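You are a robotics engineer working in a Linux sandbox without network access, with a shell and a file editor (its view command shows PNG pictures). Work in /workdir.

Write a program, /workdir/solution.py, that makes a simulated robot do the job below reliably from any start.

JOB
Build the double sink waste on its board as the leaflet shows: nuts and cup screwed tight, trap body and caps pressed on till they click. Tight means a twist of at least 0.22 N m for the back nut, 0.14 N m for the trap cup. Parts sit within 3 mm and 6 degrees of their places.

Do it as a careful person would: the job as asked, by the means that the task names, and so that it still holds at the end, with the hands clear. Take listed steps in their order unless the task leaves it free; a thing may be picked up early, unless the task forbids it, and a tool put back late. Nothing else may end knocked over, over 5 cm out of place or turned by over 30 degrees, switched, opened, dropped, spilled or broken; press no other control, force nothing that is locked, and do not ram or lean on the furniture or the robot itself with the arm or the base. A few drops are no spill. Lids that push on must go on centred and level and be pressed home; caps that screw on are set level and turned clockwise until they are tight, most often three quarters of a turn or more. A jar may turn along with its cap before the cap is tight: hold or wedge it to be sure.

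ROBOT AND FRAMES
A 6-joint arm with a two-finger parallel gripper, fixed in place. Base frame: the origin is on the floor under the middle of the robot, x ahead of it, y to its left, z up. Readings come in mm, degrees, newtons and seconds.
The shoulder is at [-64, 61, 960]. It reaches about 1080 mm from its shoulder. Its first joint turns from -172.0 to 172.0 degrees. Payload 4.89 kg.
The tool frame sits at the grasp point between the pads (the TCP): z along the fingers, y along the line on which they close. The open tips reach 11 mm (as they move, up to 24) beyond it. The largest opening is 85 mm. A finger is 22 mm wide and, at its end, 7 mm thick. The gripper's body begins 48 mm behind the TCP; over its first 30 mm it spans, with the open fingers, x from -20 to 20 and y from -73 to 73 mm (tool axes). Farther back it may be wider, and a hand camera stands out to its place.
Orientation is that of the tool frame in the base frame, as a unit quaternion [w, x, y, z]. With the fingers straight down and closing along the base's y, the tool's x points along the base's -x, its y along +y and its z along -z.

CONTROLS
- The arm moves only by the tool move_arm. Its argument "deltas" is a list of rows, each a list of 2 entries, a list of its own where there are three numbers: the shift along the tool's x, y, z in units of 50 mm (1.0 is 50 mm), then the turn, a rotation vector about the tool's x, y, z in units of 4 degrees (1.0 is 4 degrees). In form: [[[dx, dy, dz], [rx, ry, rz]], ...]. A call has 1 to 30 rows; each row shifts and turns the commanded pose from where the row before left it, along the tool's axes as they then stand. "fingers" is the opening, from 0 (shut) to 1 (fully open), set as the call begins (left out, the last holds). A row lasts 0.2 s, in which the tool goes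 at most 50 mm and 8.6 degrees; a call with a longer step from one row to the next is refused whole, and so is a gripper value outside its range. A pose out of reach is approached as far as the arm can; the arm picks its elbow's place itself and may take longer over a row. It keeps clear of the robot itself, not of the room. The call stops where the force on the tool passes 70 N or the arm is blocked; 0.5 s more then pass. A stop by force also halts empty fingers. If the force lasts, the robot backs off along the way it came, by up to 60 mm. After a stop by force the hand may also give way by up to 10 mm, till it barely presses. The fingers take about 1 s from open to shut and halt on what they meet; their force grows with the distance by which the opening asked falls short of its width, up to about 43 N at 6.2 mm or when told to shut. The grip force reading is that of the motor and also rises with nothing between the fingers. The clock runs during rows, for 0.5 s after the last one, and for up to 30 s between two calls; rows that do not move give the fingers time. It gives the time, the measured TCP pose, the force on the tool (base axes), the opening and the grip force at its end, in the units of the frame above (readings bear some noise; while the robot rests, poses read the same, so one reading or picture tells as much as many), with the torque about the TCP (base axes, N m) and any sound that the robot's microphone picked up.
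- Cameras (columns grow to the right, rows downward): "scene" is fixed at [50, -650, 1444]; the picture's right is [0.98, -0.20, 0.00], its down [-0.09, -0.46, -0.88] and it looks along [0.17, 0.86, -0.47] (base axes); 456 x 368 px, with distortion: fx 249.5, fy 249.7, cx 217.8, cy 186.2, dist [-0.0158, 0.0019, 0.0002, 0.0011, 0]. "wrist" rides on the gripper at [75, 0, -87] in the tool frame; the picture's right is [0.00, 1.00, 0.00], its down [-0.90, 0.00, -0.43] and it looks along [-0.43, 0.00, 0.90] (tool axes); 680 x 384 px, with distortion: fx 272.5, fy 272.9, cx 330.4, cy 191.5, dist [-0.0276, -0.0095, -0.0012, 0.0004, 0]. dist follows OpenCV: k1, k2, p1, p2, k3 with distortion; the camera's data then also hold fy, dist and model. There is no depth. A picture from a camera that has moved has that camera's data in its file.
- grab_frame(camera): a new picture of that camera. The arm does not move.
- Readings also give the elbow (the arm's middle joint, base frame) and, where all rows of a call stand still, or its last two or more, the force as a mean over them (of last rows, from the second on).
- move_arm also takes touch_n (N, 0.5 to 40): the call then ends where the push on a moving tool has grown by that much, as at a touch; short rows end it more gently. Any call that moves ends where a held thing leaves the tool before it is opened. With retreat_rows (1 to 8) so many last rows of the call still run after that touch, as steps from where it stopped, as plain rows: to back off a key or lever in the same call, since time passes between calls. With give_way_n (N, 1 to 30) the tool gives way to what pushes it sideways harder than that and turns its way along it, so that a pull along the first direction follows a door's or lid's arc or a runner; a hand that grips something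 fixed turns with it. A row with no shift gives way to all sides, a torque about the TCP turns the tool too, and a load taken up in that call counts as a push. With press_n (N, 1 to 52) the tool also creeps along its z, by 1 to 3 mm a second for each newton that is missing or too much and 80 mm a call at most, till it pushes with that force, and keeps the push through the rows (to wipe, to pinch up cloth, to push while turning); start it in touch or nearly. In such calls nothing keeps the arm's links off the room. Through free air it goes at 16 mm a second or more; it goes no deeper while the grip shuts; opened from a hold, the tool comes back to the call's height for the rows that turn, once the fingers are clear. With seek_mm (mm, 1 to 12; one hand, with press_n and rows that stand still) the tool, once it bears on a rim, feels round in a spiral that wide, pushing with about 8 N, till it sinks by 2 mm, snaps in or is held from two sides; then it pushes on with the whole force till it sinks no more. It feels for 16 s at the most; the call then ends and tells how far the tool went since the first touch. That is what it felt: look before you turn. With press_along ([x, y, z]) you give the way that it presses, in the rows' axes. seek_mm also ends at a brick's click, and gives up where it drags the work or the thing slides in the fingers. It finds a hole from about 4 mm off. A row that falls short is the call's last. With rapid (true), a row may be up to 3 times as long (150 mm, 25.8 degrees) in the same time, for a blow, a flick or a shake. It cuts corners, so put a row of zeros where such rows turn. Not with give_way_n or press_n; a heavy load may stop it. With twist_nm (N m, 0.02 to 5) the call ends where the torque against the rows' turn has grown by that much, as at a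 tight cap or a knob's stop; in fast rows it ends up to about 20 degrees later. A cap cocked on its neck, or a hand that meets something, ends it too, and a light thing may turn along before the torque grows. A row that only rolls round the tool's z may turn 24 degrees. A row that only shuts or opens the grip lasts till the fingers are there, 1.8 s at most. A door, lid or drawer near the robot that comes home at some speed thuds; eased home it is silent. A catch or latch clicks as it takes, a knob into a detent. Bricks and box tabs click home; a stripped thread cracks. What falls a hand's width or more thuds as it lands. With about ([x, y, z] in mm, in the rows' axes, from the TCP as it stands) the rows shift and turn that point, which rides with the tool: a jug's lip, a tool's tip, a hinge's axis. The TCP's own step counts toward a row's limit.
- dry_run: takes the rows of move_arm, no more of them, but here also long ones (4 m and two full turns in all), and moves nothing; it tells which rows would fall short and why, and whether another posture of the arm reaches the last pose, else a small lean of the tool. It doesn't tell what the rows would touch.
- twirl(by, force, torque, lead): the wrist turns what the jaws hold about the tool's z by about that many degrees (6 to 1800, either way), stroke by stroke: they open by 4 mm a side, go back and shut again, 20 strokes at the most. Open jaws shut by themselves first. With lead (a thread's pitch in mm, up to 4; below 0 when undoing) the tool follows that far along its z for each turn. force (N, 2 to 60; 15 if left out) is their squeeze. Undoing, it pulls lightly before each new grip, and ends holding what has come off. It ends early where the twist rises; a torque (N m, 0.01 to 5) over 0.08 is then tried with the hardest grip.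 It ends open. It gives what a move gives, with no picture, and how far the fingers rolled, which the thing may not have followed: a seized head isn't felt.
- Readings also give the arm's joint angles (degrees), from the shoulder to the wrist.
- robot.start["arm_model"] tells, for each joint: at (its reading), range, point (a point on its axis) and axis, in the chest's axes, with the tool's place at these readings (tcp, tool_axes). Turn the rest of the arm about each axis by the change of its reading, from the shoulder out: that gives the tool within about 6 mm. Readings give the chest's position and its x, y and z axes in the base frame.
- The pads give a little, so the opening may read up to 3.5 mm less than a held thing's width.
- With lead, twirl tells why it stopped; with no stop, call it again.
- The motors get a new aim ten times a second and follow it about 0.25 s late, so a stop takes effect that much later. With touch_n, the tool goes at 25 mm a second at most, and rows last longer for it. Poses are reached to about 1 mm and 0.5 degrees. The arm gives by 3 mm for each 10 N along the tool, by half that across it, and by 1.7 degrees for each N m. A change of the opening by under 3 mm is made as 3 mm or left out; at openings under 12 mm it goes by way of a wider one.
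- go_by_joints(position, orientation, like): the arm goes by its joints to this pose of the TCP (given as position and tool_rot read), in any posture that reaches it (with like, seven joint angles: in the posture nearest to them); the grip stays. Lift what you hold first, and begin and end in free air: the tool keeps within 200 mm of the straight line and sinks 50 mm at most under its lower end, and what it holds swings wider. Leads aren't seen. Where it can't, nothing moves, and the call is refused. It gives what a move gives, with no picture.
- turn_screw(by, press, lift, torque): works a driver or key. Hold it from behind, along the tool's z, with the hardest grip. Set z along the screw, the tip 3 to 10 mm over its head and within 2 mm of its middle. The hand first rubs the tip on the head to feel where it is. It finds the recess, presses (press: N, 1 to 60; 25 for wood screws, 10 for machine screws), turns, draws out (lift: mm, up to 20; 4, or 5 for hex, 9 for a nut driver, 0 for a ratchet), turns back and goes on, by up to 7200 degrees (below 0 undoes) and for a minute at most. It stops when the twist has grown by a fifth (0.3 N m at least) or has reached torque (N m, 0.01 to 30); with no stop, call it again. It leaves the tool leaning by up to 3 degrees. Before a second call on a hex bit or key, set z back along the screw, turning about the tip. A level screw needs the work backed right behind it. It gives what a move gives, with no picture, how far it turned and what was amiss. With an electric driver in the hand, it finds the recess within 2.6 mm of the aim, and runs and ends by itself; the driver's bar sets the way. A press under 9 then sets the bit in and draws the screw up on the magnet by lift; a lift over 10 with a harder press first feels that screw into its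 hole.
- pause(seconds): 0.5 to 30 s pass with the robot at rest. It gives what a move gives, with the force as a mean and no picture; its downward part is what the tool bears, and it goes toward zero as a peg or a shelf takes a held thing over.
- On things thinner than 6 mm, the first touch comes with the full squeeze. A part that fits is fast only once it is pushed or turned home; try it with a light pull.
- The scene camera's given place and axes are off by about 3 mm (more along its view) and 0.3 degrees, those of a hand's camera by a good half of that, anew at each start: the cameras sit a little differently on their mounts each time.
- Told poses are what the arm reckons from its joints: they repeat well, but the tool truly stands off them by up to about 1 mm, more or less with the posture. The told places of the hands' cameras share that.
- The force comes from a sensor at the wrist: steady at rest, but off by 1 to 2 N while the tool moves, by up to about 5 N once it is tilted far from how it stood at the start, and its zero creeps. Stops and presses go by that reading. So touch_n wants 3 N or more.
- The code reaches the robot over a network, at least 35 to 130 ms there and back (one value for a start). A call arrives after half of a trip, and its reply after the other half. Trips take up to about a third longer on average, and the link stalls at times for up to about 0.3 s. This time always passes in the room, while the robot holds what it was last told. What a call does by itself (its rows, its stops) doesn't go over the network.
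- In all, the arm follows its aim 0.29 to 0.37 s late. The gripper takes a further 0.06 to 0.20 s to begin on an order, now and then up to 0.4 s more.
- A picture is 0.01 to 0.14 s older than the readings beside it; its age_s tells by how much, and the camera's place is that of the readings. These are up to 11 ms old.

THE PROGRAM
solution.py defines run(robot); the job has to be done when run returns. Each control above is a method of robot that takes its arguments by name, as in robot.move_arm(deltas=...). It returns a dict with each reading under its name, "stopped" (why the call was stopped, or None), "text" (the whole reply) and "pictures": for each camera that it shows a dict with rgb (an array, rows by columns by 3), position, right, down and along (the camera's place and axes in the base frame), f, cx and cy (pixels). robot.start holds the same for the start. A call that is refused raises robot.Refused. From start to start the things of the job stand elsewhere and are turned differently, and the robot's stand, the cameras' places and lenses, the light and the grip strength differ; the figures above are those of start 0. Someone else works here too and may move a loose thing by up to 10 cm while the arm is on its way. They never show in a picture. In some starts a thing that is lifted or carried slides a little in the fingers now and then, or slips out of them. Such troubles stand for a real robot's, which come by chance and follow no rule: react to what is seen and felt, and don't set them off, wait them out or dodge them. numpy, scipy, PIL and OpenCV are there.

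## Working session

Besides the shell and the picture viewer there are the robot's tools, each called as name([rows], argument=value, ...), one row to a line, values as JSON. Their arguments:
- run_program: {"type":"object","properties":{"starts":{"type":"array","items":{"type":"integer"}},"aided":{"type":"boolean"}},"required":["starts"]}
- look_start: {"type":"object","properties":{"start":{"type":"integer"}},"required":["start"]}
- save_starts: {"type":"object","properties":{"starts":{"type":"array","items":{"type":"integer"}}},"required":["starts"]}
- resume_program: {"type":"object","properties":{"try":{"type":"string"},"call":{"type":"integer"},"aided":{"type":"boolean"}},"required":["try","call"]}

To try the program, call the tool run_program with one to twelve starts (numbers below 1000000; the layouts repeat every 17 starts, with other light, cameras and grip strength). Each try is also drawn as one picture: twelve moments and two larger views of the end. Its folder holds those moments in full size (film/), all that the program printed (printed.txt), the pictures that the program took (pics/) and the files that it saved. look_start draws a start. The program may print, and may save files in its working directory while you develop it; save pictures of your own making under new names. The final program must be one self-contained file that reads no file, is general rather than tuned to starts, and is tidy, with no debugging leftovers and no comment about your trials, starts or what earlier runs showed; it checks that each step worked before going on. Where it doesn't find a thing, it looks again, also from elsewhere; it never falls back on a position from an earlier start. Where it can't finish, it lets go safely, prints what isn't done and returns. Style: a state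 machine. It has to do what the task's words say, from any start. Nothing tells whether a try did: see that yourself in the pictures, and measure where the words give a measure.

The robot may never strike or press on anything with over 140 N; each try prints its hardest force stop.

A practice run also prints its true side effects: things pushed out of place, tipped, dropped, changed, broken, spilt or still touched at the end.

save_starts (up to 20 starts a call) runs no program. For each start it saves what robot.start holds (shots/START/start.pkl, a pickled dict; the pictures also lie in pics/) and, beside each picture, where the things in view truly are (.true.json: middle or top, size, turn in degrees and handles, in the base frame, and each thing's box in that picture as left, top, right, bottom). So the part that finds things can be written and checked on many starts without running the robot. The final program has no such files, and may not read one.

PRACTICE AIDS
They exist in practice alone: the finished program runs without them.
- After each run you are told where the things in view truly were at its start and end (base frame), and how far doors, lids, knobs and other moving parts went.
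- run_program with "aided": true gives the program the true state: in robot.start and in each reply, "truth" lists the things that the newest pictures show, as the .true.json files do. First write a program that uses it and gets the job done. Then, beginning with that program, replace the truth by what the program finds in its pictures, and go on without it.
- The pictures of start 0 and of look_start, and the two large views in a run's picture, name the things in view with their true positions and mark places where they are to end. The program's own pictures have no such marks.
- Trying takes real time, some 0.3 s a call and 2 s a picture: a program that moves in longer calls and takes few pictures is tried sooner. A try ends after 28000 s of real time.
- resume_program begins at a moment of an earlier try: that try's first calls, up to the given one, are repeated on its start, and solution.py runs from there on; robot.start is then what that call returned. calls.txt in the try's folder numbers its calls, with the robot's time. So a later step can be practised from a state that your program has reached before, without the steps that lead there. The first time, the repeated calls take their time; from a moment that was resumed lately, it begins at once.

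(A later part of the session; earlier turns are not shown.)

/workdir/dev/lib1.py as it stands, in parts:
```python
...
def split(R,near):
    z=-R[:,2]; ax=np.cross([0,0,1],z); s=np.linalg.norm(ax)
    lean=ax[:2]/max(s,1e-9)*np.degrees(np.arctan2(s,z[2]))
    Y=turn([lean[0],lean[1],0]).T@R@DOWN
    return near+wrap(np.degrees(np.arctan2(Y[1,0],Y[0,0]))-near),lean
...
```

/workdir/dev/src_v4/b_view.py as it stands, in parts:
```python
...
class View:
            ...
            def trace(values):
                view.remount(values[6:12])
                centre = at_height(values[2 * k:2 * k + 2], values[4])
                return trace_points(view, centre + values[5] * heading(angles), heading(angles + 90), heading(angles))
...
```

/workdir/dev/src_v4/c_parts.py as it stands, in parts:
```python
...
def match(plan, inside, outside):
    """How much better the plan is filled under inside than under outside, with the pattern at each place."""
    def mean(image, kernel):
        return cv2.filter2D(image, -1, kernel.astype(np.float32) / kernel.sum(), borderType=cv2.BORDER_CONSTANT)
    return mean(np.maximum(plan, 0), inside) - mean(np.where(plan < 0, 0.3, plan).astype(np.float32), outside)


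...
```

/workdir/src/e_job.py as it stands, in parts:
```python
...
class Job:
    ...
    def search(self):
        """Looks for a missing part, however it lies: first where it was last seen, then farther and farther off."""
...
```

run_program(starts=[126,127,128,129,130,131,132,133,134,135,136,137], aided=false)

```text
start 126: the program ran to its end; ended at 819 s after 417 calls; force stops 0; side effects: none; picture: runs/056_start126/film.png
truly, at the start (base frame, mm): twin pipe middle [865.0, 415.0, 766.0], turned -89.0 degrees; gasket middle [601.0, 541.0, 724.0], turned 38.0 degrees; seal ring middle [650.0, 725.0, 724.0], turned -164.0 degrees; gasket middle [692.0, 100.0, 724.0], turned 2.0 degrees; seal ring middle [581.0, 189.0, 724.0], turned -62.0 degrees; dip tube middle [877.0, -1.0, 743.0], turned 108.0 degrees; back nut middle [700.0, 586.0, 727.0], turned 155.0 degrees; blanking cap middle [630.0, 323.0, 729.0], turned -21.0 degrees; back nut middle [637.0, -20.0, 727.0], turned 132.0 degrees; blanking cap middle [634.0, 401.0, 729.0], turned 18.0 degrees; trap body middle [822.0, 671.0, 754.0], turned 94.0 degrees; trap cup middle [762.0, 9.0, 744.0], turned -97.0 degrees
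truly, at the end (base frame, mm): twin pipe middle [760.0, 350.0, 821.0], turned -90.0 degrees; seal ring middle [760.0, 460.0, 771.0], turned -164.0 degrees; back nut middle [760.0, 460.0, 757.0], turned 145.0 degrees; blanking cap middle [760.0, 282.0, 855.0], turned -22.0 degrees; back nut middle [760.0, 240.0, 757.0], turned 123.0 degrees; blanking cap middle [760.0, 418.0, 855.0], turned 18.0 degrees; trap body middle [775.0, 350.0, 880.0], turned -90.0 degrees; trap cup middle [760.0, 350.0, 927.0], turned -97.0 degrees; leaflet middle [1034.0, 350.0, 853.0], turned -90.0 degrees

start 127: the program ran to its end; ended at 966 s after 483 calls; force stops 0; side effects: none; picture: runs/056_start127/film.png
truly, at the start (base frame, mm): twin pipe middle [828.0, 265.0, 766.0], turned -83.0 degrees; gasket middle [578.0, 360.0, 724.0], turned -150.0 degrees; seal ring middle [623.0, 512.0, 724.0], turned 21.0 degrees; gasket middle [776.0, -63.0, 724.0], turned 60.0 degrees; seal ring middle [593.0, 201.0, 724.0], turned 158.0 degrees; dip tube middle [750.0, 64.0, 743.0], turned -121.0 degrees; back nut middle [749.0, 522.0, 727.0], turned 105.0 degrees; blanking cap middle [527.0, 156.0, 729.0], turned 71.0 degrees; back nut middle [829.0, 37.0, 727.0], turned -18.0 degrees; blanking cap middle [581.0, 100.0, 729.0], turned -35.0 degrees; trap body middle [724.0, 653.0, 754.0], turned 127.0 degrees; trap cup middle [572.0, -10.0, 744.0], turned -113.0 degrees
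truly, at the end (base frame, mm): twin pipe middle [710.0, 300.0, 821.0], turned -90.0 degrees; gasket middle [710.0, 190.0, 746.0], turned -157.0 degrees; seal ring middle [710.0, 410.0, 771.0], turned 20.0 degrees; gasket middle [710.0, 410.0, 746.0], turned 53.0 degrees; back nut middle [710.0, 410.0, 757.0], turned 97.0 degrees; blanking cap middle [710.0, 232.0, 855.0], turned 71.0 degrees; back nut middle [710.0, 190.0, 757.0], turned -29.0 degrees; blanking cap middle [710.0, 368.0, 856.0], turned -33.0 degrees; trap body middle [725.0, 300.0, 880.0], turned -90.0 degrees; trap cup middle [710.0, 300.0, 927.0], turned -113.0 degrees; leaflet middle [984.0, 300.0, 853.0], turned -90.0 degrees
put_on: the part slipped out of the fingers
set_aside: the part slipped out of the fingers

start 128: the program ran to its end; ended at 843 s after 425 calls; force stops 0; side effects: none; picture: runs/056_start128/film.png
truly, at the start (base frame, mm): twin pipe middle [587.0, -568.0, 766.0], turned -138.0 degrees; gasket middle [719.0, -189.0, 724.0], turned -47.0 degrees; seal ring middle [443.0, -388.0, 724.0], turned -149.0 degrees; gasket middle [295.0, -503.0, 724.0], turned 144.0 degrees; seal ring middle [238.0, -766.0, 724.0], turned 20.0 degrees; dip tube middle [237.0, -593.0, 743.0], turned -168.0 degrees; back nut middle [771.0, -401.0, 727.0], turned 36.0 degrees; blanking cap middle [388.0, -474.0, 729.0], turned -30.0 degrees; back nut middle [140.0, -718.0, 727.0], turned -28.0 degrees; blanking cap middle [569.0, -245.0, 729.0], turned 48.0 degrees; trap body middle [621.0, -346.0, 754.0], turned -158.0 degrees; trap cup middle [402.0, -740.0, 744.0], turned 135.0 degrees
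truly, at the end (base frame, mm): twin pipe middle [503.0, -502.0, 821.0], turned -135.0 degrees; back nut middle [580.0, -424.0, 757.0], turned 23.0 degrees; blanking cap middle [551.0, -454.0, 856.0], turned -30.0 degrees; back nut middle [424.0, -580.0, 757.0], turned -37.0 degrees; blanking cap middle [454.0, -549.0, 855.0], turned 48.0 degrees; trap body middle [513.0, -512.0, 880.0], turned -135.0 degrees; trap cup middle [503.0, -502.0, 927.0], turned 135.0 degrees; leaflet middle [646.0, -736.0, 853.0], turned -134.0 degrees
pick: the trap body is not where it was

start 129: the program ran to its end; ended at 994 s after 501 calls; force stops 0; side effects: none; picture: runs/056_start129/film.png
truly, at the start (base frame, mm): twin pipe middle [835.0, 399.0, 766.0], turned 95.0 degrees; gasket middle [717.0, 782.0, 724.0], turned 92.0 degrees; seal ring middle [560.0, 650.0, 724.0], turned -116.0 degrees; gasket middle [583.0, 545.0, 724.0], turned -131.0 degrees; seal ring middle [717.0, 118.0, 724.0], turned -171.0 degrees; dip tube middle [629.0, 102.0, 743.0], turned 95.0 degrees; back nut middle [721.0, 648.0, 727.0], turned -179.0 degrees; blanking cap middle [574.0, 423.0, 729.0], turned -4.0 degrees; back nut middle [552.0, 57.0, 727.0], turned -95.0 degrees; blanking cap middle [610.0, 335.0, 729.0], turned -14.0 degrees; trap body middle [869.0, 677.0, 754.0], turned 115.0 degrees; trap cup middle [840.0, 174.0, 744.0], turned -173.0 degrees
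truly, at the end (base frame, mm): twin pipe middle [710.0, 400.0, 821.0], turned 90.0 degrees; back nut middle [710.0, 510.0, 757.0], turned 174.0 degrees; blanking cap middle [710.0, 468.0, 855.0], turned -5.0 degrees; back nut middle [710.0, 290.0, 757.0], turned -106.0 degrees; blanking cap middle [710.0, 332.0, 855.0], turned -13.0 degrees; trap body middle [725.0, 400.0, 880.0], turned -91.0 degrees; trap cup middle [710.0, 400.0, 927.0], turned -174.0 degrees; leaflet middle [984.0, 400.0, 853.0], turned -90.0 degrees
set_aside: the part slipped out of the fingers
pick: the part slipped out of the fingers
put_on: the part slipped out of the fingers

start 130: the program ran to its end; ended at 922 s after 424 calls; force stops 0; side effects: none; picture: runs/056_start130/film.png
truly, at the start (base frame, mm): twin pipe middle [879.0, 242.0, 766.0], turned -85.0 degrees; gasket middle [674.0, 620.0, 724.0], turned 97.0 degrees; seal ring middle [580.0, 433.0, 724.0], turned -46.0 degrees; gasket middle [701.0, -33.0, 724.0], turned 8.0 degrees; seal ring middle [622.0, -39.0, 724.0], turned -12.0 degrees; dip tube middle [719.0, -161.0, 743.0], turned 31.0 degrees; back nut middle [790.0, 456.0, 727.0], turned 66.0 degrees; blanking cap middle [674.0, 125.0, 729.0], turned 176.0 degrees; back nut middle [632.0, 284.0, 727.0], turned -39.0 degrees; blanking cap middle [791.0, -63.0, 729.0], turned 175.0 degrees; trap body middle [930.0, 589.0, 754.0], turned 45.0 degrees; trap cup middle [890.0, 52.0, 744.0], turned -172.0 degrees
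truly, at the end (base frame, mm): twin pipe middle [761.0, 250.0, 821.0], turned -90.0 degrees; seal ring middle [760.0, 361.0, 771.0], turned -46.0 degrees; gasket middle [760.0, 140.0, 746.0], turned 16.0 degrees; seal ring middle [760.0, 140.0, 771.0], turned -12.0 degrees; dip tube middle [719.0, -161.0, 743.0], turned 31.0 degrees; back nut middle [760.0, 360.0, 757.0], turned 55.0 degrees; blanking cap middle [761.0, 182.0, 855.0], turned 176.0 degrees; back nut middle [760.0, 140.0, 757.0], turned -48.0 degrees; blanking cap middle [761.0, 318.0, 855.0], turned 175.0 degrees; trap body middle [1082.0, 609.0, 754.0], turned -157.0 degrees; trap cup middle [890.0, 52.0, 744.0], turned -172.0 degrees; leaflet middle [1034.0, 250.0, 853.0], turned -90.0 degrees
set_aside: the part slipped out of the fingers
choose: there is no trap body that the hand can get at
not done: trap body
not done: dip tube
not done: trap cup

start 131: the program ran to its end; ended at 863 s after 430 calls; force stops 0; side effects: none; picture: runs/056_start131/film.png
truly, at the start (base frame, mm): twin pipe middle [880.0, 390.0, 766.0], turned -85.0 degrees; gasket middle [624.0, 359.0, 724.0], turned 157.0 degrees; seal ring middle [878.0, 586.0, 724.0], turned -107.0 degrees; gasket middle [763.0, 160.0, 724.0], turned 59.0 degrees; seal ring middle [645.0, 224.0, 724.0], turned 32.0 degrees; dip tube middle [837.0, 163.0, 743.0], turned -76.0 degrees; back nut middle [793.0, 706.0, 727.0], turned -37.0 degrees; blanking cap middle [673.0, 445.0, 729.0], turned 178.0 degrees; back nut middle [841.0, -24.0, 727.0], turned 174.0 degrees; blanking cap middle [629.0, 519.0, 729.0], turned -37.0 degrees; trap body middle [678.0, 750.0, 754.0], turned -30.0 degrees; trap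 cup middle [645.0, 88.0, 744.0], turned 173.0 degrees
truly, at the end (base frame, mm): twin pipe middle [760.0, 400.0, 821.0], turned -90.0 degrees; seal ring middle [760.0, 510.0, 771.0], turned -107.0 degrees; gasket middle [760.0, 510.0, 746.0], turned 60.0 degrees; back nut middle [760.0, 290.0, 757.0], turned -47.0 degrees; blanking cap middle [760.0, 332.0, 856.0], turned 177.0 degrees; back nut middle [760.0, 510.0, 757.0], turned 164.0 degrees; blanking cap middle [760.0, 468.0, 855.0], turned -37.0 degrees; trap body middle [775.0, 400.0, 880.0], turned -90.0 degrees; trap cup middle [760.0, 400.0, 927.0], turned 172.0 degrees; leaflet middle [1034.0, 400.0, 853.0], turned -90.0 degrees

start 132: the program ran to its end; ended at 817 s after 410 calls; force stops 0; side effects: none; picture: runs/056_start132/film.png
truly, at the start (base frame, mm): twin pipe middle [734.0, 405.0, 766.0], turned -84.0 degrees; gasket middle [572.0, 647.0, 724.0], turned -38.0 degrees; seal ring middle [622.0, 513.0, 724.0], turned -176.0 degrees; gasket middle [547.0, 418.0, 724.0], turned 97.0 degrees; seal ring middle [527.0, 282.0, 724.0], turned -153.0 degrees; dip tube middle [650.0, -23.0, 743.0], turned 110.0 degrees; back nut middle [743.0, 631.0, 727.0], turned 32.0 degrees; blanking cap middle [492.0, 353.0, 729.0], turned -80.0 degrees; back nut middle [748.0, -111.0, 727.0], turned -171.0 degrees; blanking cap middle [715.0, 0.0, 729.0], turned -66.0 degrees; trap body middle [532.0, 522.0, 754.0], turned 157.0 degrees; trap cup middle [772.0, 202.0, 744.0], turned -162.0 degrees
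truly, at the end (base frame, mm): twin pipe middle [660.0, 300.0, 821.0], turned -90.0 degrees; gasket middle [660.0, 410.0, 746.0], turned -34.0 degrees; seal ring middle [660.0, 410.0, 771.0], turned -176.0 degrees; back nut middle [660.0, 410.0, 757.0], turned 21.0 degrees; blanking cap middle [660.0, 232.0, 855.0], turned -80.0 degrees; back nut middle [660.0, 190.0, 757.0], turned 179.0 degrees; blanking cap middle [660.0, 368.0, 855.0], turned -66.0 degrees; trap body middle [675.0, 300.0, 880.0], turned -90.0 degrees; trap cup middle [660.0, 300.0, 927.0], turned -162.0 degrees; leaflet middle [931.0, 272.0, 853.0], turned -90.0 degrees

start 133: the program ran to its end; ended at 777 s after 385 calls; force stops 0; side effects: none; picture: runs/056_start133/film.png
truly, at the start (base frame, mm): twin pipe middle [823.0, 225.0, 766.0], turned -91.0 degrees; gasket middle [597.0, 373.0, 724.0], turned 19.0 degrees; seal ring middle [571.0, 556.0, 724.0], turned -116.0 degrees; gasket middle [588.0, 219.0, 724.0], turned -21.0 degrees; seal ring middle [576.0, 64.0, 724.0], turned 11.0 degrees; dip tube middle [772.0, -100.0, 743.0], turned 49.0 degrees; back nut middle [804.0, 423.0, 727.0], turned 175.0 degrees; blanking cap middle [722.0, 426.0, 729.0], turned 108.0 degrees; back nut middle [799.0, -174.0, 727.0], turned 120.0 degrees; blanking cap middle [640.0, -146.0, 729.0], turned 64.0 degrees; trap body middle [789.0, 553.0, 754.0], turned -11.0 degrees; trap cup middle [779.0, -15.0, 744.0], turned 20.0 degrees
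truly, at the end (base frame, mm): twin pipe middle [710.0, 200.0, 821.0], turned -90.0 degrees; back nut middle [710.0, 310.0, 757.0], turned 164.0 degrees; blanking cap middle [710.0, 268.0, 855.0], turned 107.0 degrees; back nut middle [710.0, 90.0, 757.0], turned 111.0 degrees; blanking cap middle [709.0, 133.0, 856.0], turned 64.0 degrees; trap body middle [725.0, 201.0, 880.0], turned -88.0 degrees; trap cup middle [710.0, 200.0, 927.0], turned 19.0 degrees; leaflet middle [975.0, 277.0, 853.0], turned -91.0 degrees

start 134: the program ran to its end; ended at 796 s after 404 calls; force stops 0; side effects: none; picture: runs/056_start134/film.png
truly, at the start (base frame, mm): twin pipe middle [757.0, 284.0, 766.0], turned -90.0 degrees; gasket middle [682.0, 593.0, 724.0], turned 120.0 degrees; seal ring middle [601.0, 663.0, 724.0], turned 1.0 degrees; gasket middle [521.0, 201.0, 724.0], turned -128.0 degrees; seal ring middle [569.0, -28.0, 724.0], turned 53.0 degrees; dip tube middle [708.0, -34.0, 743.0], turned 6.0 degrees; back nut middle [531.0, 409.0, 727.0], turned 18.0 degrees; blanking cap middle [482.0, 495.0, 729.0], turned 82.0 degrees; back nut middle [816.0, -2.0, 727.0], turned -17.0 degrees; blanking cap middle [555.0, 549.0, 729.0], turned 129.0 degrees; trap body middle [823.0, 558.0, 754.0], turned 9.0 degrees; trap cup middle [543.0, 108.0, 744.0], turned -14.0 degrees
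truly, at the end (base frame, mm): twin pipe middle [660.0, 300.0, 821.0], turned -90.0 degrees; gasket middle [660.0, 410.0, 746.0], turned 118.0 degrees; seal ring middle [660.0, 410.0, 771.0], turned 1.0 degrees; gasket middle [660.0, 190.0, 746.0], turned -129.0 degrees; seal ring middle [660.0, 190.0, 771.0], turned 53.0 degrees; back nut middle [660.0, 190.0, 757.0], turned 8.0 degrees; blanking cap middle [659.0, 232.0, 856.0], turned 122.0 degrees; back nut middle [660.0, 410.0, 757.0], turned -26.0 degrees; blanking cap middle [660.0, 368.0, 855.0], turned 169.0 degrees; trap body middle [675.0, 300.0, 880.0], turned -90.0 degrees; trap cup middle [660.0, 300.0, 927.0], turned -14.0 degrees; leaflet middle [922.0, 268.0, 853.0], turned -88.0 degrees

start 135: the program ran to its end; ended at 1038 s after 518 calls; force stops 0; side effects: none; picture: runs/056_start135/film.png
truly, at the start (base frame, mm): twin pipe middle [818.0, 306.0, 766.0], turned -86.0 degrees; gasket middle [564.0, 406.0, 724.0], turned -167.0 degrees; seal ring middle [743.0, 564.0, 724.0], turned -178.0 degrees; gasket middle [795.0, 58.0, 724.0], turned 121.0 degrees; seal ring middle [892.0, 37.0, 724.0], turned 174.0 degrees; dip tube middle [572.0, 26.0, 743.0], turned 143.0 degrees; back nut middle [827.0, 637.0, 727.0], turned -108.0 degrees; blanking cap middle [641.0, 452.0, 729.0], turned -12.0 degrees; back nut middle [603.0, 107.0, 727.0], turned 163.0 degrees; blanking cap middle [602.0, 194.0, 729.0], turned 111.0 degrees; trap body middle [638.0, 522.0, 754.0], turned -98.0 degrees; trap cup middle [697.0, 73.0, 744.0], turned 121.0 degrees
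truly, at the end (base frame, mm): twin pipe middle [710.0, 300.0, 821.0], turned -90.0 degrees; gasket middle [710.0, 190.0, 746.0], turned -160.0 degrees; seal ring middle [711.0, 410.0, 771.0], turned -178.0 degrees; gasket middle [710.0, 410.0, 746.0], turned 108.0 degrees; back nut middle [710.0, 410.0, 757.0], turned -90.0 degrees; blanking cap middle [710.0, 368.0, 855.0], turned -18.0 degrees; back nut middle [710.0, 190.0, 757.0], turned 154.0 degrees; blanking cap middle [710.0, 232.0, 856.0], turned 111.0 degrees; trap body middle [725.0, 300.0, 880.0], turned -90.0 degrees; trap cup middle [710.0, 300.0, 927.0], turned 115.0 degrees; leaflet middle [982.0, 312.0, 853.0], turned -90.0 degrees
pick: the back nut is not where it was
put_on: the part slipped out of the fingers

start 136: the program ran to its end; ended at 783 s after 390 calls; force stops 0; side effects: none; picture: runs/056_start136/film.png
truly, at the start (base frame, mm): twin pipe middle [774.0, 421.0, 766.0], turned 81.0 degrees; gasket middle [577.0, 579.0, 724.0], turned -27.0 degrees; seal ring middle [516.0, 422.0, 724.0], turned 39.0 degrees; gasket middle [548.0, 332.0, 724.0], turned -91.0 degrees; seal ring middle [528.0, 249.0, 724.0], turned -83.0 degrees; dip tube middle [745.0, 224.0, 743.0], turned -25.0 degrees; back nut middle [597.0, 719.0, 727.0], turned 105.0 degrees; blanking cap middle [572.0, 500.0, 729.0], turned 117.0 degrees; back nut middle [592.0, 93.0, 727.0], turned 155.0 degrees; blanking cap middle [672.0, 143.0, 729.0], turned -117.0 degrees; trap body middle [751.0, 634.0, 754.0], turned -166.0 degrees; trap cup middle [830.0, 121.0, 744.0], turned -150.0 degrees; leaflet middle [934.0, 400.0, 853.0], turned -90.0 degrees
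truly, at the end (base frame, mm): twin pipe middle [660.0, 400.0, 821.0], turned 90.0 degrees; gasket middle [660.0, 510.0, 746.0], turned -18.0 degrees; seal ring middle [661.0, 510.0, 771.0], turned 39.0 degrees; back nut middle [660.0, 510.0, 757.0], turned 98.0 degrees; blanking cap middle [660.0, 468.0, 855.0], turned 117.0 degrees; back nut middle [660.0, 290.0, 757.0], turned 147.0 degrees; blanking cap middle [660.0, 332.0, 855.0], turned -117.0 degrees; trap body middle [675.0, 399.0, 880.0], turned -91.0 degrees; trap cup middle [660.0, 400.0, 927.0], turned -150.0 degrees; leaflet middle [934.0, 400.0, 853.0], turned -90.0 degrees

start 137: the program ran to its end; ended at 1331 s after 690 calls; force stops 0; side effects: waste cap2 on the floor; picture: runs/056_start137/film.png
truly, at the start (base frame, mm): twin pipe middle [818.0, 317.0, 766.0], turned -84.0 degrees; gasket middle [705.0, 644.0, 724.0], turned -173.0 degrees; seal ring middle [568.0, 660.0, 724.0], turned 21.0 degrees; gasket middle [635.0, 87.0, 724.0], turned -167.0 degrees; seal ring middle [607.0, 176.0, 724.0], turned -151.0 degrees; dip tube middle [612.0, 249.0, 743.0], turned -147.0 degrees; back nut middle [686.0, 565.0, 727.0], turned -86.0 degrees; blanking cap middle [621.0, 426.0, 729.0], turned 112.0 degrees; back nut middle [774.0, 122.0, 727.0], turned -112.0 degrees; blanking cap middle [575.0, 535.0, 729.0], turned -18.0 degrees; trap body middle [818.0, 648.0, 754.0], turned 105.0 degrees; trap cup middle [831.0, 3.0, 744.0], turned 51.0 degrees
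truly, at the end (base frame, mm): twin pipe middle [711.0, 350.0, 821.0], turned -90.0 degrees; gasket middle [711.0, 240.0, 746.0], turned 175.0 degrees; seal ring middle [710.0, 240.0, 771.0], turned -152.0 degrees; dip tube middle [612.0, 249.0, 743.0], turned -147.0 degrees; back nut middle [710.0, 460.0, 757.0], turned -98.0 degrees; blanking cap middle [710.0, 282.0, 856.0], turned 113.0 degrees; back nut middle [710.0, 240.0, 757.0], turned -122.0 degrees; trap body middle [576.0, 341.0, 754.0], turned 165.0 degrees; trap cup middle [831.0, 3.0, 744.0], turned 51.0 degrees; leaflet middle [979.0, 349.0, 853.0], turned -89.0 degrees
put_on: the part slipped out of the fingers
put_on: the part slipped out of the fingers
choose: there is no blanking cap that the hand can get at
not done: blanking cap
not done: trap body
not done: dip tube
not done: trap cup
```

View /workdir/runs/056_start130/film.png

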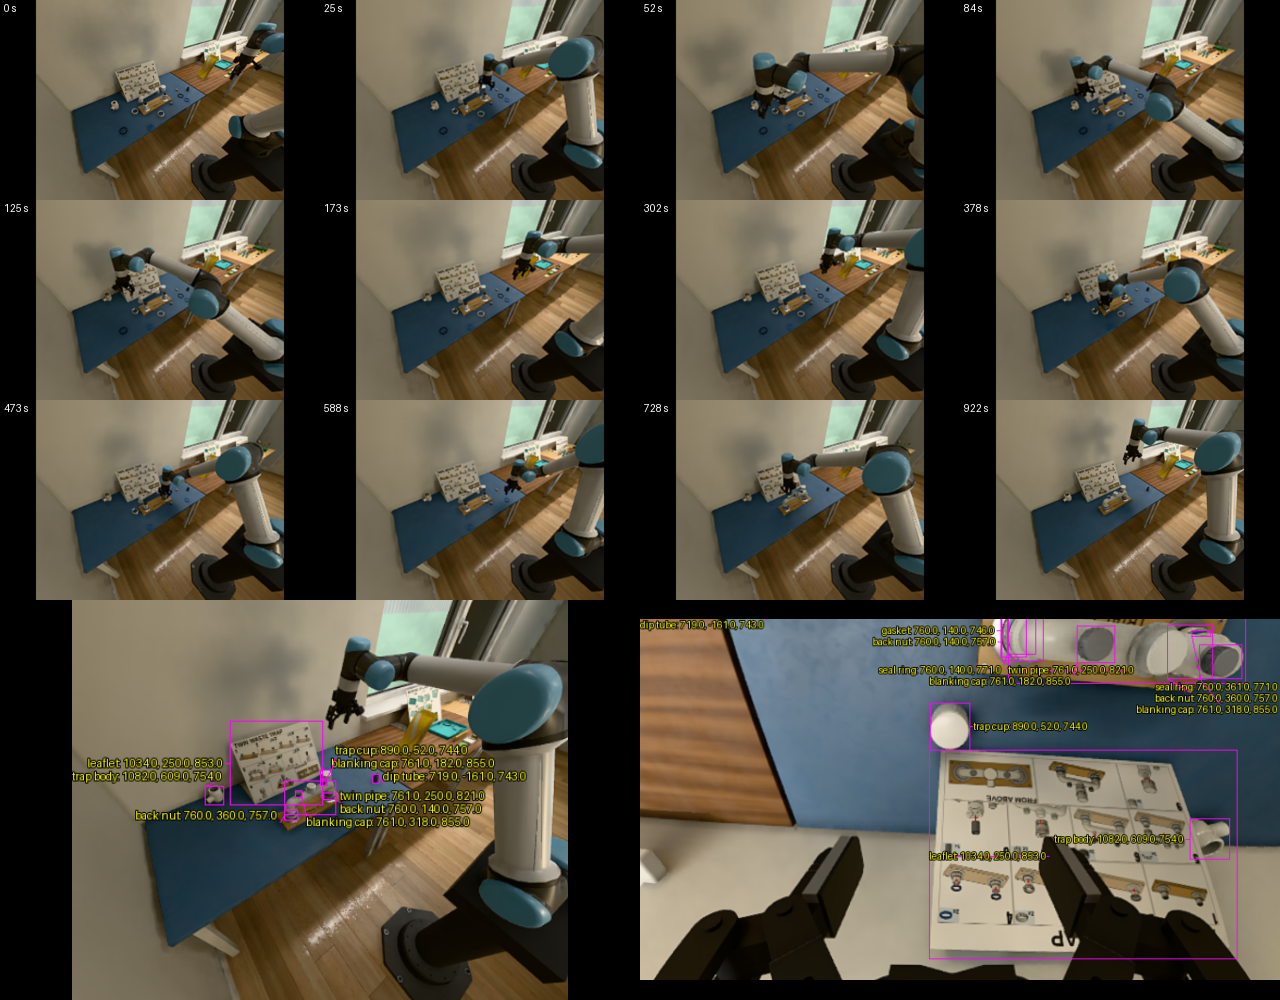

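View /workdir/runs/056_start137/film.png

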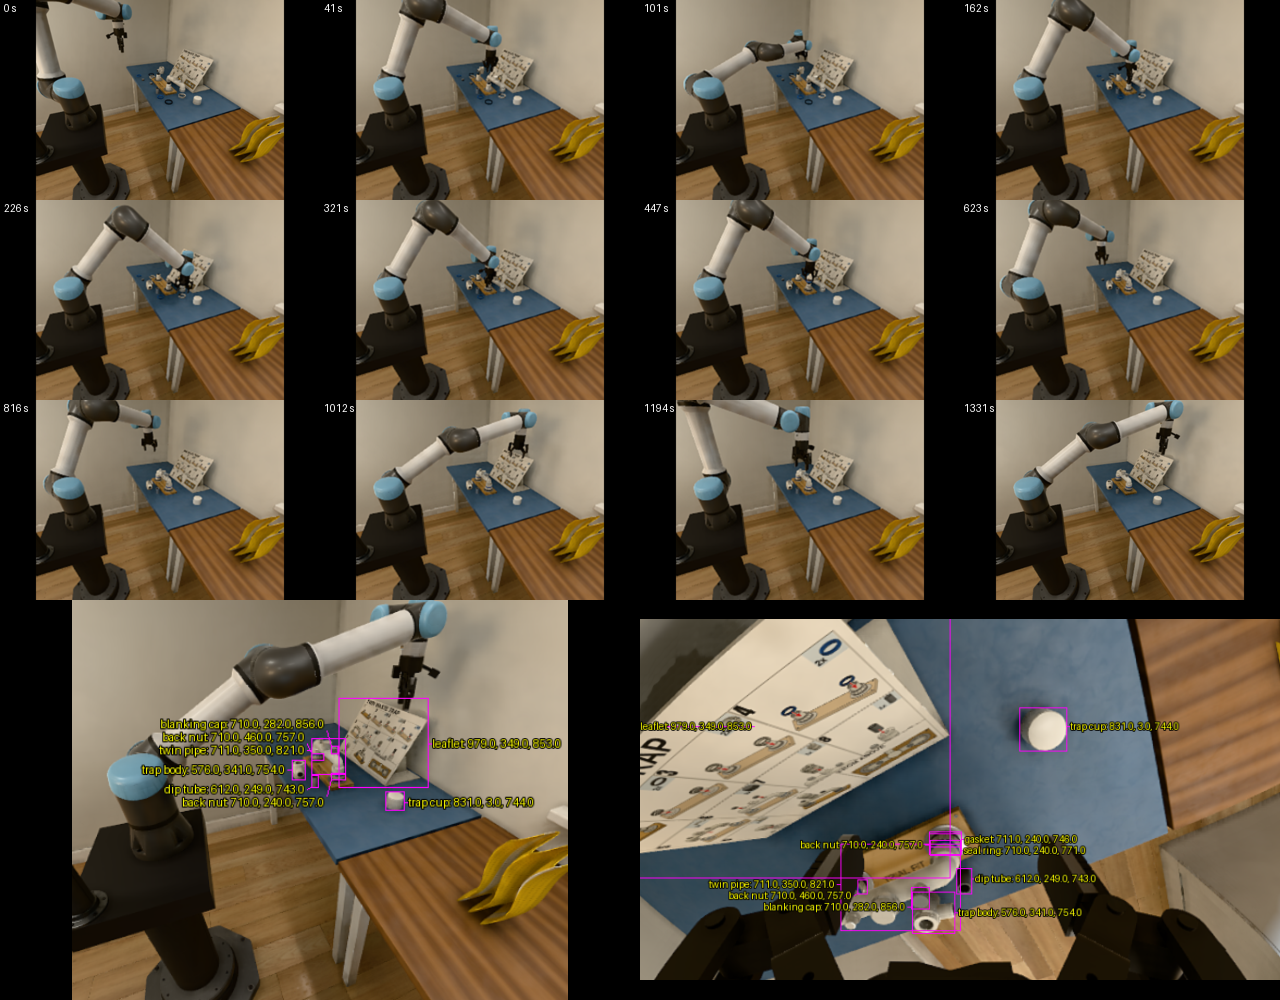

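```bash
cd /workdir/runs/056_start130 && sed -n 34,110p calls.txt | awk '{printf "%s:%s%s ",$1,$2,($4=="grab_frame"?"G":"")}'; echo; ls pics | grep png | tr '\n' ' ' | sed 's/_wrist.png//g'; cat pics/004_wrist.json | head -c 700
```

```text
34:53.9 35:53.9G 36:55.8 37:55.9G 38:57.7 39:57.8G 40:68.7 41:74.4 42:74.5G 43:77.5 44:77.6G 45:84.1 46:85.7 47:85.8G 48:88.9 49:89.0G 50:104.0 51:105.1 52:108.1 53:108.1G 54:109.5 55:111.2 56:111.3G 57:113.8 58:115.0 59:116.5 60:118.3 61:120.0 62:120.9 63:124.7 64:124.8G 65:127.9 66:128.0G 67:131.1 68:131.2G 69:143.6 70:144.5 71:148.0 72:148.1G 73:150.4 74:150.4G 75:151.3 76:153.6 77:153.7G 78:156.0 79:156.0G 80:158.3 81:158.4G 82:160.7 83:160.8G 84:167.5 85:172.6 86:173.4 87:173.5G 88:175.4 89:175.6G 90:177.6 91:177.7G 92:179.6 93:179.6G 94:181.7 95:181.7G 96:183.6 97:183.6G 98:185.5 99:185.6G 100:215.5 101:216.4 102:216.4G 103:219.2 104:219.2G 105:221.1 106:221.2G 107:223.1 108:223.1G 109:225.9 110:225.9G 
000_scene.png 000 003 007 009 012 014 017 019 022 024 034 036 038 041 043 045 048 053 055 059 061 066 070 080 082 084 089 091 095 097 099 102 107 109 111 113 116 118 120 124 126 128 130 132 135 137 141 143 145 147 149 151 153 157 160 177 180 204 207 254 257 306 309 326 329 346 350 366 369 386 389 407 409 411 413 415 417 419 423 425 427 429 431 433 435 439 441 443 445 447 449 451 455 457 459 461 463 465 467 cat: pics/004_wrist.json: No such file or directory
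```

```bash
cd /workdir && cat > solution.py <<'E'
def run(robot):
    s=robot.start
    print({k:v for k,v in s.items() if k in('time_s','position','finger_gap','tool_rot','stopped','heard')})
    for k in range(5):
        o=robot.grab_frame(camera='scene')
        print([(o['time_s'],t['centre'],t['tilt'],t['yaw']) for t in o.get('truth') or [] if t['name']=='trap body'])
        robot.pause(seconds=0.7)
E
cd runs/056_start137; sed -n 290,420p calls.txt | awk '{printf "%s:%s%s ",$1,$2,($4=="grab_frame"?"G":"")}'
```

```text
290:585.3 291:586.5 292:588.9 293:594.5 294:594.8G 295:595.8 296:597.8 297:597.9G 298:599.7 299:600.8 300:602.6 301:604.6 302:605.9 303:608.9 304:610.5 305:611.6 306:613.2 307:614.4 308:615.9 309:618.7 310:619.8 311:622.8 312:628.4 313:628.5G 314:629.5 315:631.5 316:631.6G 317:633.2 318:634.4 319:636.2 320:636.9 321:638.7 322:640.3 323:641.2 324:644.6 325:644.7G 326:647.9 327:648.0G 328:651.2 329:651.3G 330:660.1 331:661.2 332:666.7 333:666.8G 334:669.2 335:669.3G 336:670.3 337:672.6 338:672.7G 339:673.8 340:676.1 341:677.7 342:677.8G 343:678.9 344:681.3 345:682.2 346:682.3G 347:683.3 348:685.7 349:688.1 350:688.2G 351:690.7 352:697.5 353:700.0 354:701.6 355:701.7G 356:702.8 357:705.1 358:706.3 359:706.4G 360:708.8 361:710.8 362:710.9G 363:711.9 364:714.2 365:714.4G 366:715.4 367:717.7 368:717.9G 369:720.3 370:720.4G 371:723.1 372:728.0 373:729.0 374:729.1G 375:731.0 376:731.1G 377:733.2 378:733.3G 379:735.3 380:735.4G 381:737.5 382:737.6G 383:739.6 384:739.7G 385:741.6 386:741.8G 387:757.0 388:764.9 389:765.0G 390:767.4 391:767.5G 392:769.9 393:770.0G 394:772.4 395:772.5G 396:774.9 397:775.0G 398:777.4 399:777.5G 400:785.6 401:788.2 402:788.3G 403:790.7 404:790.8G 405:793.2 406:793.3G 407:795.7 408:795.8G 409:798.2 410:798.3G 411:800.7 412:800.8G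 413:803.6 414:808.2 415:809.1 416:809.3G 417:812.1 418:812.2G 419:814.2 420:814.3G 
```

resume_program(try="056_start130", call=59, aided=true)

```text
start 130: the program crashed; ended at 117 s after 1 calls; force stops 0; side effects: none; picture: runs/057_start130/film.png
truly, at the start (base frame, mm): twin pipe middle [879.0, 242.0, 766.0], turned -85.0 degrees; gasket middle [674.0, 620.0, 724.0], turned 97.0 degrees; seal ring middle [580.0, 433.0, 724.0], turned -46.0 degrees; gasket middle [701.0, -33.0, 724.0], turned 8.0 degrees; seal ring middle [622.0, -39.0, 724.0], turned -12.0 degrees; dip tube middle [719.0, -161.0, 743.0], turned 31.0 degrees; back nut middle [790.0, 456.0, 727.0], turned 66.0 degrees; blanking cap middle [674.0, 125.0, 729.0], turned 176.0 degrees; back nut middle [632.0, 284.0, 727.0], turned -39.0 degrees; blanking cap middle [791.0, -63.0, 729.0], turned 175.0 degrees; trap body middle [930.0, 589.0, 754.0], turned 45.0 degrees; trap cup middle [890.0, 52.0, 744.0], turned -172.0 degrees
truly, at the end (base frame, mm): twin pipe middle [879.0, 242.0, 766.0], turned -85.0 degrees; gasket middle [674.0, 620.0, 724.0], turned 97.0 degrees; seal ring middle [580.0, 433.0, 724.0], turned -46.0 degrees; gasket middle [701.0, -33.0, 724.0], turned 8.0 degrees; back nut middle [790.0, 456.0, 727.0], turned 66.0 degrees; blanking cap middle [674.0, 125.0, 729.0], turned 176.0 degrees; back nut middle [632.0, 284.0, 727.0], turned -39.0 degrees; trap body middle [1092.0, 601.0, 760.0], turned 140.0 degrees; trap cup middle [890.0, 52.0, 744.0], turned -172.0 degrees; leaflet middle [1034.0, 250.0, 853.0], turned -90.0 degrees
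{'stopped': 'stopped in row 3: the held thing left the tool; the commanded pose is now the measured one', 'time_s': 116.5, 'position': [933.8, 574.7, 894.5], 'tool_rot': [-0.111, 0.888, 0.306, 0.325], 'finger_gap': 34.0}
Traceback (most recent call last):
  File "solution.py", line 6, in run
    print([(o['time_s'],t['centre'],t['tilt'],t['yaw']) for t in o.get('truth') or [] if t['name']=='trap body'])
            ~^^^^^^^^^^
KeyError: 'time_s'
```

resume_program(try="056_start130", call=60, aided=true)

```text
start 130: the program crashed; ended at 119 s after 1 calls; force stops 0; side effects: none; picture: runs/058_start130/film.png
truly, at the start (base frame, mm): twin pipe middle [879.0, 242.0, 766.0], turned -85.0 degrees; gasket middle [674.0, 620.0, 724.0], turned 97.0 degrees; seal ring middle [580.0, 433.0, 724.0], turned -46.0 degrees; gasket middle [701.0, -33.0, 724.0], turned 8.0 degrees; seal ring middle [622.0, -39.0, 724.0], turned -12.0 degrees; dip tube middle [719.0, -161.0, 743.0], turned 31.0 degrees; back nut middle [790.0, 456.0, 727.0], turned 66.0 degrees; blanking cap middle [674.0, 125.0, 729.0], turned 176.0 degrees; back nut middle [632.0, 284.0, 727.0], turned -39.0 degrees; blanking cap middle [791.0, -63.0, 729.0], turned 175.0 degrees; trap body middle [930.0, 589.0, 754.0], turned 45.0 degrees; trap cup middle [890.0, 52.0, 744.0], turned -172.0 degrees
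truly, at the end (base frame, mm): twin pipe middle [879.0, 242.0, 766.0], turned -85.0 degrees; gasket middle [674.0, 620.0, 724.0], turned 97.0 degrees; seal ring middle [580.0, 433.0, 724.0], turned -46.0 degrees; gasket middle [701.0, -33.0, 724.0], turned 8.0 degrees; back nut middle [790.0, 456.0, 727.0], turned 66.0 degrees; blanking cap middle [674.0, 125.0, 729.0], turned 176.0 degrees; back nut middle [632.0, 284.0, 727.0], turned -39.0 degrees; trap body middle [1082.0, 609.0, 754.0], turned -157.0 degrees; trap cup middle [890.0, 52.0, 744.0], turned -172.0 degrees; leaflet middle [1034.0, 250.0, 853.0], turned -90.0 degrees
{'stopped': None, 'time_s': 118.3, 'position': [933.7, 574.7, 894.9], 'tool_rot': [-0.111, 0.888, 0.306, 0.325], 'finger_gap': 62.8}
Traceback (most recent call last):
  File "solution.py", line 6, in run
    print([(o['time_s'],t['centre'],t['tilt'],t['yaw']) for t in o.get('truth') or [] if t['name']=='trap body'])
            ~^^^^^^^^^^
KeyError: 'time_s'
```

```bash
cd /workdir && cat > /tmp/a4.py <<'E'
import glob,re,numpy as np
def pos(l): return np.array([float(v) for v in re.search(r'\[(.*?)\]',l).group(1).replace(',',' ').split()])
rows=[]
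for f in sorted(glob.glob('runs/0[2-5]*/trace.txt')):
    L=open(f).read().split('\n')
    for i,l in enumerate(L):
        if not l.startswith('!! Slipped'): continue
        mv=[j for j in range(i) if re.match(r' *\d+ +\d+\.\d n',L[j])]
        g=max(j for j in mv if "'gap': 0}" in L[j])
        p,p0=pos(L[mv[-1]]),pos(L[g])
        st=[x for x in L[:i] if x.startswith('== ')][-1].split('[')[0]
        lean=re.search(r' l(\S+)',L[mv[-1]]).group(1)
        A=[x for x in L[i:i+400] if x.startswith('   ANY') and 'None' not in x[:14]]
        c=pos(A[0]) if A else None
        prev=pos(L[mv[-2]])
        print(f.split('/')[1][:13].ljust(13),st[3:].ljust(24),'lean',lean.rjust(4),'h %4.0f'%(p[2]-p0[2]),'leg','up' if np.hypot(*(p-prev)[:2])<8 else 'across','went','%4.0f'%np.hypot(*(c-p)[:2]) if A else '   ?',re.search(r'tilt \d+',A[0]).group(0) if A else '')
E
python /tmp/a4.py
```

```text
032_start51   put_on seal ring         lean  0.3 h   95 leg across went    ? 
033_start60   put_on gasket            lean  0.3 h   95 leg across went    ? 
033_start60   put_on twin pipe         lean  0.3 h   95 leg up went    ? 
033_start62   put_on trap body         lean  0.4 h  167 leg across went    ? 
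033_start65   put_on seal ring         lean  0.1 h   95 leg across went    ? 
035_start58   put_on blanking cap      lean  0.3 h  161 leg across went    ? 
035_start58   set_aside blanking cap   lean  0.1 h   36 leg up went    ? 
039_start75   put_on blanking cap      lean  0.2 h  160 leg up went    1 tilt 0
040_start53   put_on gasket            lean  0.4 h   94 leg across went   48 tilt 10
040_start53   put_on gasket            lean  0.3 h   96 leg across went  347 tilt 23
040_start53   put_on back nut          lean  0.2 h   95 leg across went   70 tilt 23
040_start53   put_on back nut          lean  0.1 h   95 leg up went    1 tilt 0
040_start53   put_on seal ring         lean  0.0 h   95 leg up went    1 tilt 0
040_start53   put_on seal ring         lean  0.3 h   95 leg across went   73 tilt 30
040_start53   put_on twin pipe         lean  0.1 h   94 leg up went   10 tilt 0
040_start53   put_on blanking cap      lean  0.2 h  160 leg up went    1 tilt 0
040_start53   put_on blanking cap      lean  0.0 h  160 leg up went    1 tilt 0
040_start53   put_on trap body         lean  0.3 h  167 leg across went  201 tilt 180
040_start53   put_on dip tube          lean  0.1 h  214 leg across went  148 tilt 89
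040_start53   put_on trap cup          lean  0.2 h  240 leg across went  258 tilt 0
040_start55   put_on gasket            lean  0.2 h   95 leg across went  127 tilt 0
040_start55   put_on gasket            lean  0.2 h   95 leg across went   58 tilt 0
040_start55   put_on back nut          lean  0.0 h   95 leg up went    1 tilt 0
040_start55   put_on back nut          lean  0.2 h   95 leg across went   82 tilt 0
040_start55   put_on seal ring         lean  0.2 h   95 leg across went   81 tilt 0
040_start55   put_on seal ring         lean  0.5 h   95 leg across went   56 tilt 0
040_start55   put_on seal ring         lean  0.2 h   96 leg across went   66 tilt 0
040_start55   put_on twin pipe         lean  0.1 h   95 leg across went   97 tilt 90
040_start61   put_on gasket            lean  0.2 h   95 leg across went  121 tilt 0
040_start61   put_on gasket            lean  0.3 h   95 leg across went  146 tilt 10
040_start61   put_on back nut          lean  0.3 h   95 leg across went  216 tilt 0
040_start61   put_on back nut          lean  0.1 h   95 leg across went   39 tilt 0
040_start61   put_on seal ring         lean  0.0 h   94 leg across went   84 tilt 0
040_start61   put_on seal ring         lean  0.3 h   95 leg across went  138 tilt 0
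040_start61   put_on twin pipe         lean  0.2 h   95 leg up went   30 tilt 0
040_start61   put_on blanking cap      lean  0.2 h  160 leg across went  115 tilt 0
040_start61   put_on blanking cap      lean  0.1 h  159 leg across went   85 tilt 0
040_start61   put_on trap body         lean  0.3 h  167 leg across went  123 tilt 90
040_start61   pick trap body trap body centre  lean 45.1 h   26 leg up went   56 tilt 90
040_start61   set_aside trap body      lean  0.2 h   74 leg up went   28 tilt 89
040_start61   put_on dip tube          lean  0.3 h  214 leg across went  229 tilt 90
040_start61   put_on trap cup          lean  0.4 h  240 leg across went  145 tilt 90
040_start77   put_on gasket            lean  0.1 h   95 leg across went  122 tilt 0
040_start77   put_on gasket            lean  0.1 h   95 leg across went  107 tilt 0
040_start77   put_on back nut          lean  0.3 h   94 leg up went    1 tilt 0
040_start77   put_on back nut          lean  0.2 h   95 leg across went   74 tilt 0
040_start77   put_on back nut          lean  0.2 h   95 leg up went    1 tilt 0
040_start77   put_on back nut          lean  0.2 h   95 leg across went   80 tilt 0
040_start77   put_on seal ring         lean  0.3 h   95 leg across went   88 tilt 26
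040_start77   put_on seal ring         lean  0.1 h   94 leg across went   87 tilt 0
040_start77   put_on twin pipe         lean  0.2 h   95 leg across went  120 tilt 90
040_start77   put_on blanking cap      lean  0.1 h  159 leg up went  285 tilt 0
040_start77   put_on trap body         lean  0.2 h  167 leg across went    ? 
041_start54   put_on gasket            lean  0.2 h   95 leg across went  146 tilt 0
041_start54   put_on back nut          lean  0.4 h   95 leg across went  168 tilt 0
041_start54   put_on back nut          lean  0.3 h   94 leg across went  133 tilt 0
041_start54   put_on seal ring         lean  0.1 h   95 leg across went  121 tilt 0
041_start54   put_on seal ring         lean  0.2 h   95 leg across went  236 tilt 0
041_start54   put_on twin pipe         lean  0.4 h   95 leg across went   88 tilt 90
041_start54   put_on blanking cap      lean  0.4 h  160 leg across went   58 tilt 167
041_start54   put_on trap body         lean  0.1 h  167 leg across went  263 tilt 90
041_start57   put_on gasket            lean  0.1 h   95 leg across went   53 tilt 0
041_start57   put_on gasket            lean  0.2 h   95 leg up went    2 tilt 0
041_start57   put_on back nut          lean  0.3 h   95 leg up went   15 tilt 0
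041_start57   put_on back nut          lean  0.3 h   96 leg across went   82 tilt 0
041_start57   put_on seal ring         lean  0.2 h   95 leg up went    1 tilt 0
041_start57   put_on seal ring         lean  0.5 h   95 leg across went   87 tilt 0
041_start57   put_on twin pipe         lean  0.2 h   95 leg across went  103 tilt 91
041_start57   put_on blanking cap      lean  0.3 h  160 leg across went  155 tilt 170
041_start57   put_on blanking cap      lean  0.2 h  160 leg across went  144 tilt 160
041_start57   put_on trap body         lean  0.3 h  166 leg across went  539 tilt 91
041_start57   put_on dip tube          lean  0.3 h  214 leg across went   55 tilt 0
041_start57   put_on trap cup          lean  0.2 h  186 leg up went  764 tilt 90
041_start62   put_on gasket            lean  0.3 h   95 leg up went   20 tilt 0
041_start62   put_on gasket            lean  0.2 h   95 leg across went   99 tilt 17
041_start62   put_on back nut          lean  0.3 h   95 leg across went   93 tilt 0
041_start62   put_on back nut          lean  0.4 h   95 leg up went    1 tilt 0
041_start62   put_on seal ring         lean  0.1 h   95 leg across went  110 tilt 0
041_start62   put_on seal ring         lean  0.2 h   95 leg up went    1 tilt 0
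041_start62   put_on twin pipe         lean  0.2 h   95 leg across went   86 tilt 90
041_start62   put_on blanking cap      lean  0.2 h  160 leg across went    ? 
041_start62   put_on trap body         lean  0.3 h  167 leg across went  346 tilt 90
041_start62   pick trap body trap body centre  lean  0.3 h   25 leg up went   20 tilt 0
041_start62   put_on dip tube          lean  0.2 h  187 leg up went    4 tilt 176
041_start62   put_on trap cup          lean  0.3 h  159 leg up went    1 tilt 0
041_start66   put_on gasket            lean  0.3 h   95 leg up went   19 tilt 0
041_start66   put_on gasket            lean  0.1 h   95 leg across went   70 tilt 0
041_start66   put_on back nut          lean  0.4 h   95 leg across went   61 tilt 0
041_start66   put_on back nut          lean  0.1 h  106 leg across went  153 tilt 0
041_start66   put_on seal ring         lean  0.2 h   95 leg across went   78 tilt 0
041_start66   put_on seal ring         lean  0.4 h   95 leg across went   81 tilt 0
041_start66   put_on twin pipe         lean  0.0 h   96 leg up went    1 tilt 0
041_start66   put_on blanking cap      lean  0.2 h  159 leg across went    ? 
041_start66   put_on trap body         lean  0.0 h  167 leg across went  184 tilt 180
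042_start80   pick trap body trap body centre  lean 14.9 h   26 leg up went   29 tilt 0
042_start85   put_on trap body         lean  0.0 h  136 leg up went    3 tilt 0
044_start87   put_on trap body         lean  0.3 h  156 leg up went    1 tilt 0
045_start91   put_on gasket            lean  0.4 h   95 leg across went  199 tilt 0
045_start94   set_aside trap body      lean  0.2 h   92 leg up went   42 tilt 0
045_start94   put_on blanking cap      lean  0.3 h  136 leg up went   23 tilt 180
045_start95   set_aside back nut       lean  9.7 h   92 leg up went    4 tilt 0
045_start96   put_on twin pipe         lean  0.2 h   94 leg up went   48 tilt 75
045_start96   put_on twin pipe         lean  0.3 h   95 leg up went   17 tilt 0
046_start103  put_on gasket            lean  0.1 h   93 leg up went   24 tilt 0
046_start113  put_on blanking cap      lean  0.1 h   24 leg up went    5 tilt 0
055_start125  set_aside dip tube       lean  0.3 h  109 leg up went    6 tilt 0
```

```bash
cd /workdir && cat > solution.py <<'E'
def run(robot):
    s=robot.start
    print({k:v for k,v in s.items() if k in('time_s','position','finger_gap','tool_rot','stopped','heard')})
    for k in range(6):
        o=robot.grab_frame(camera='scene')
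        print([(t['centre'],t['tilt']) for t in o.get('truth') or [] if t['name']=='blanking cap'],robot.pause(seconds=0.7).get('heard'))
E
```

```text
(no output)
```

resume_program(try="056_start137", call=320, aided=true)

```text
start 137: the program ran to its end; ended at 646 s after 12 calls; force stops 0; side effects: waste cap2 on the floor; picture: runs/059_start137/film.png
truly, at the start (base frame, mm): twin pipe middle [818.0, 317.0, 766.0], turned -84.0 degrees; gasket middle [705.0, 644.0, 724.0], turned -173.0 degrees; seal ring middle [568.0, 660.0, 724.0], turned 21.0 degrees; gasket middle [635.0, 87.0, 724.0], turned -167.0 degrees; seal ring middle [607.0, 176.0, 724.0], turned -151.0 degrees; dip tube middle [612.0, 249.0, 743.0], turned -147.0 degrees; back nut middle [686.0, 565.0, 727.0], turned -86.0 degrees; blanking cap middle [621.0, 426.0, 729.0], turned 112.0 degrees; back nut middle [774.0, 122.0, 727.0], turned -112.0 degrees; blanking cap middle [575.0, 535.0, 729.0], turned -18.0 degrees; trap body middle [818.0, 648.0, 754.0], turned 105.0 degrees; trap cup middle [831.0, 3.0, 744.0], turned 51.0 degrees
truly, at the end (base frame, mm): twin pipe middle [711.0, 350.0, 821.0], turned -90.0 degrees; gasket middle [710.0, 460.0, 746.0], turned 179.0 degrees; seal ring middle [710.0, 460.0, 771.0], turned 40.0 degrees; gasket middle [711.0, 240.0, 746.0], turned 175.0 degrees; seal ring middle [710.0, 240.0, 771.0], turned -152.0 degrees; dip tube middle [612.0, 249.0, 743.0], turned -147.0 degrees; back nut middle [710.0, 460.0, 757.0], turned -98.0 degrees; blanking cap middle [710.0, 282.0, 856.0], turned 113.0 degrees; back nut middle [710.0, 240.0, 757.0], turned -122.0 degrees; blanking cap middle [106.0, 560.0, 13.0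], turned 132.0 degrees; trap body middle [576.0, 341.0, 754.0], turned 165.0 degrees; trap cup middle [831.0, 3.0, 744.0], turned 51.0 degrees; leaflet middle [979.0, 349.0, 853.0], turned -89.0 degrees
{'stopped': 'stopped in row 1: the held thing left the tool; the commanded pose is now the measured one', 'time_s': 636.9, 'position': [579.8, 530.2, 906.4], 'tool_rot': [0.001, -0.402, 0.916, 0.0], 'finger_gap': 0.0, 'heard': 'thud'}
[([710.0, 282.0, 856.0], 0), ([464.0, 762.0, 663.0], 89)] thud
[([710.0, 282.0, 856.0], 0), ([-82.0, 560.0, 16.0], 87)] None
[([710.0, 282.0, 856.0], 0), ([106.0, 559.0, 13.0], 88)] None
[([710.0, 282.0, 856.0], 0), ([106.0, 560.0, 13.0], 87)] None
[([710.0, 282.0, 856.0], 0), ([106.0, 560.0, 13.0], 87)] None
[([710.0, 282.0, 856.0], 0), ([106.0, 560.0, 13.0], 87)] None
```

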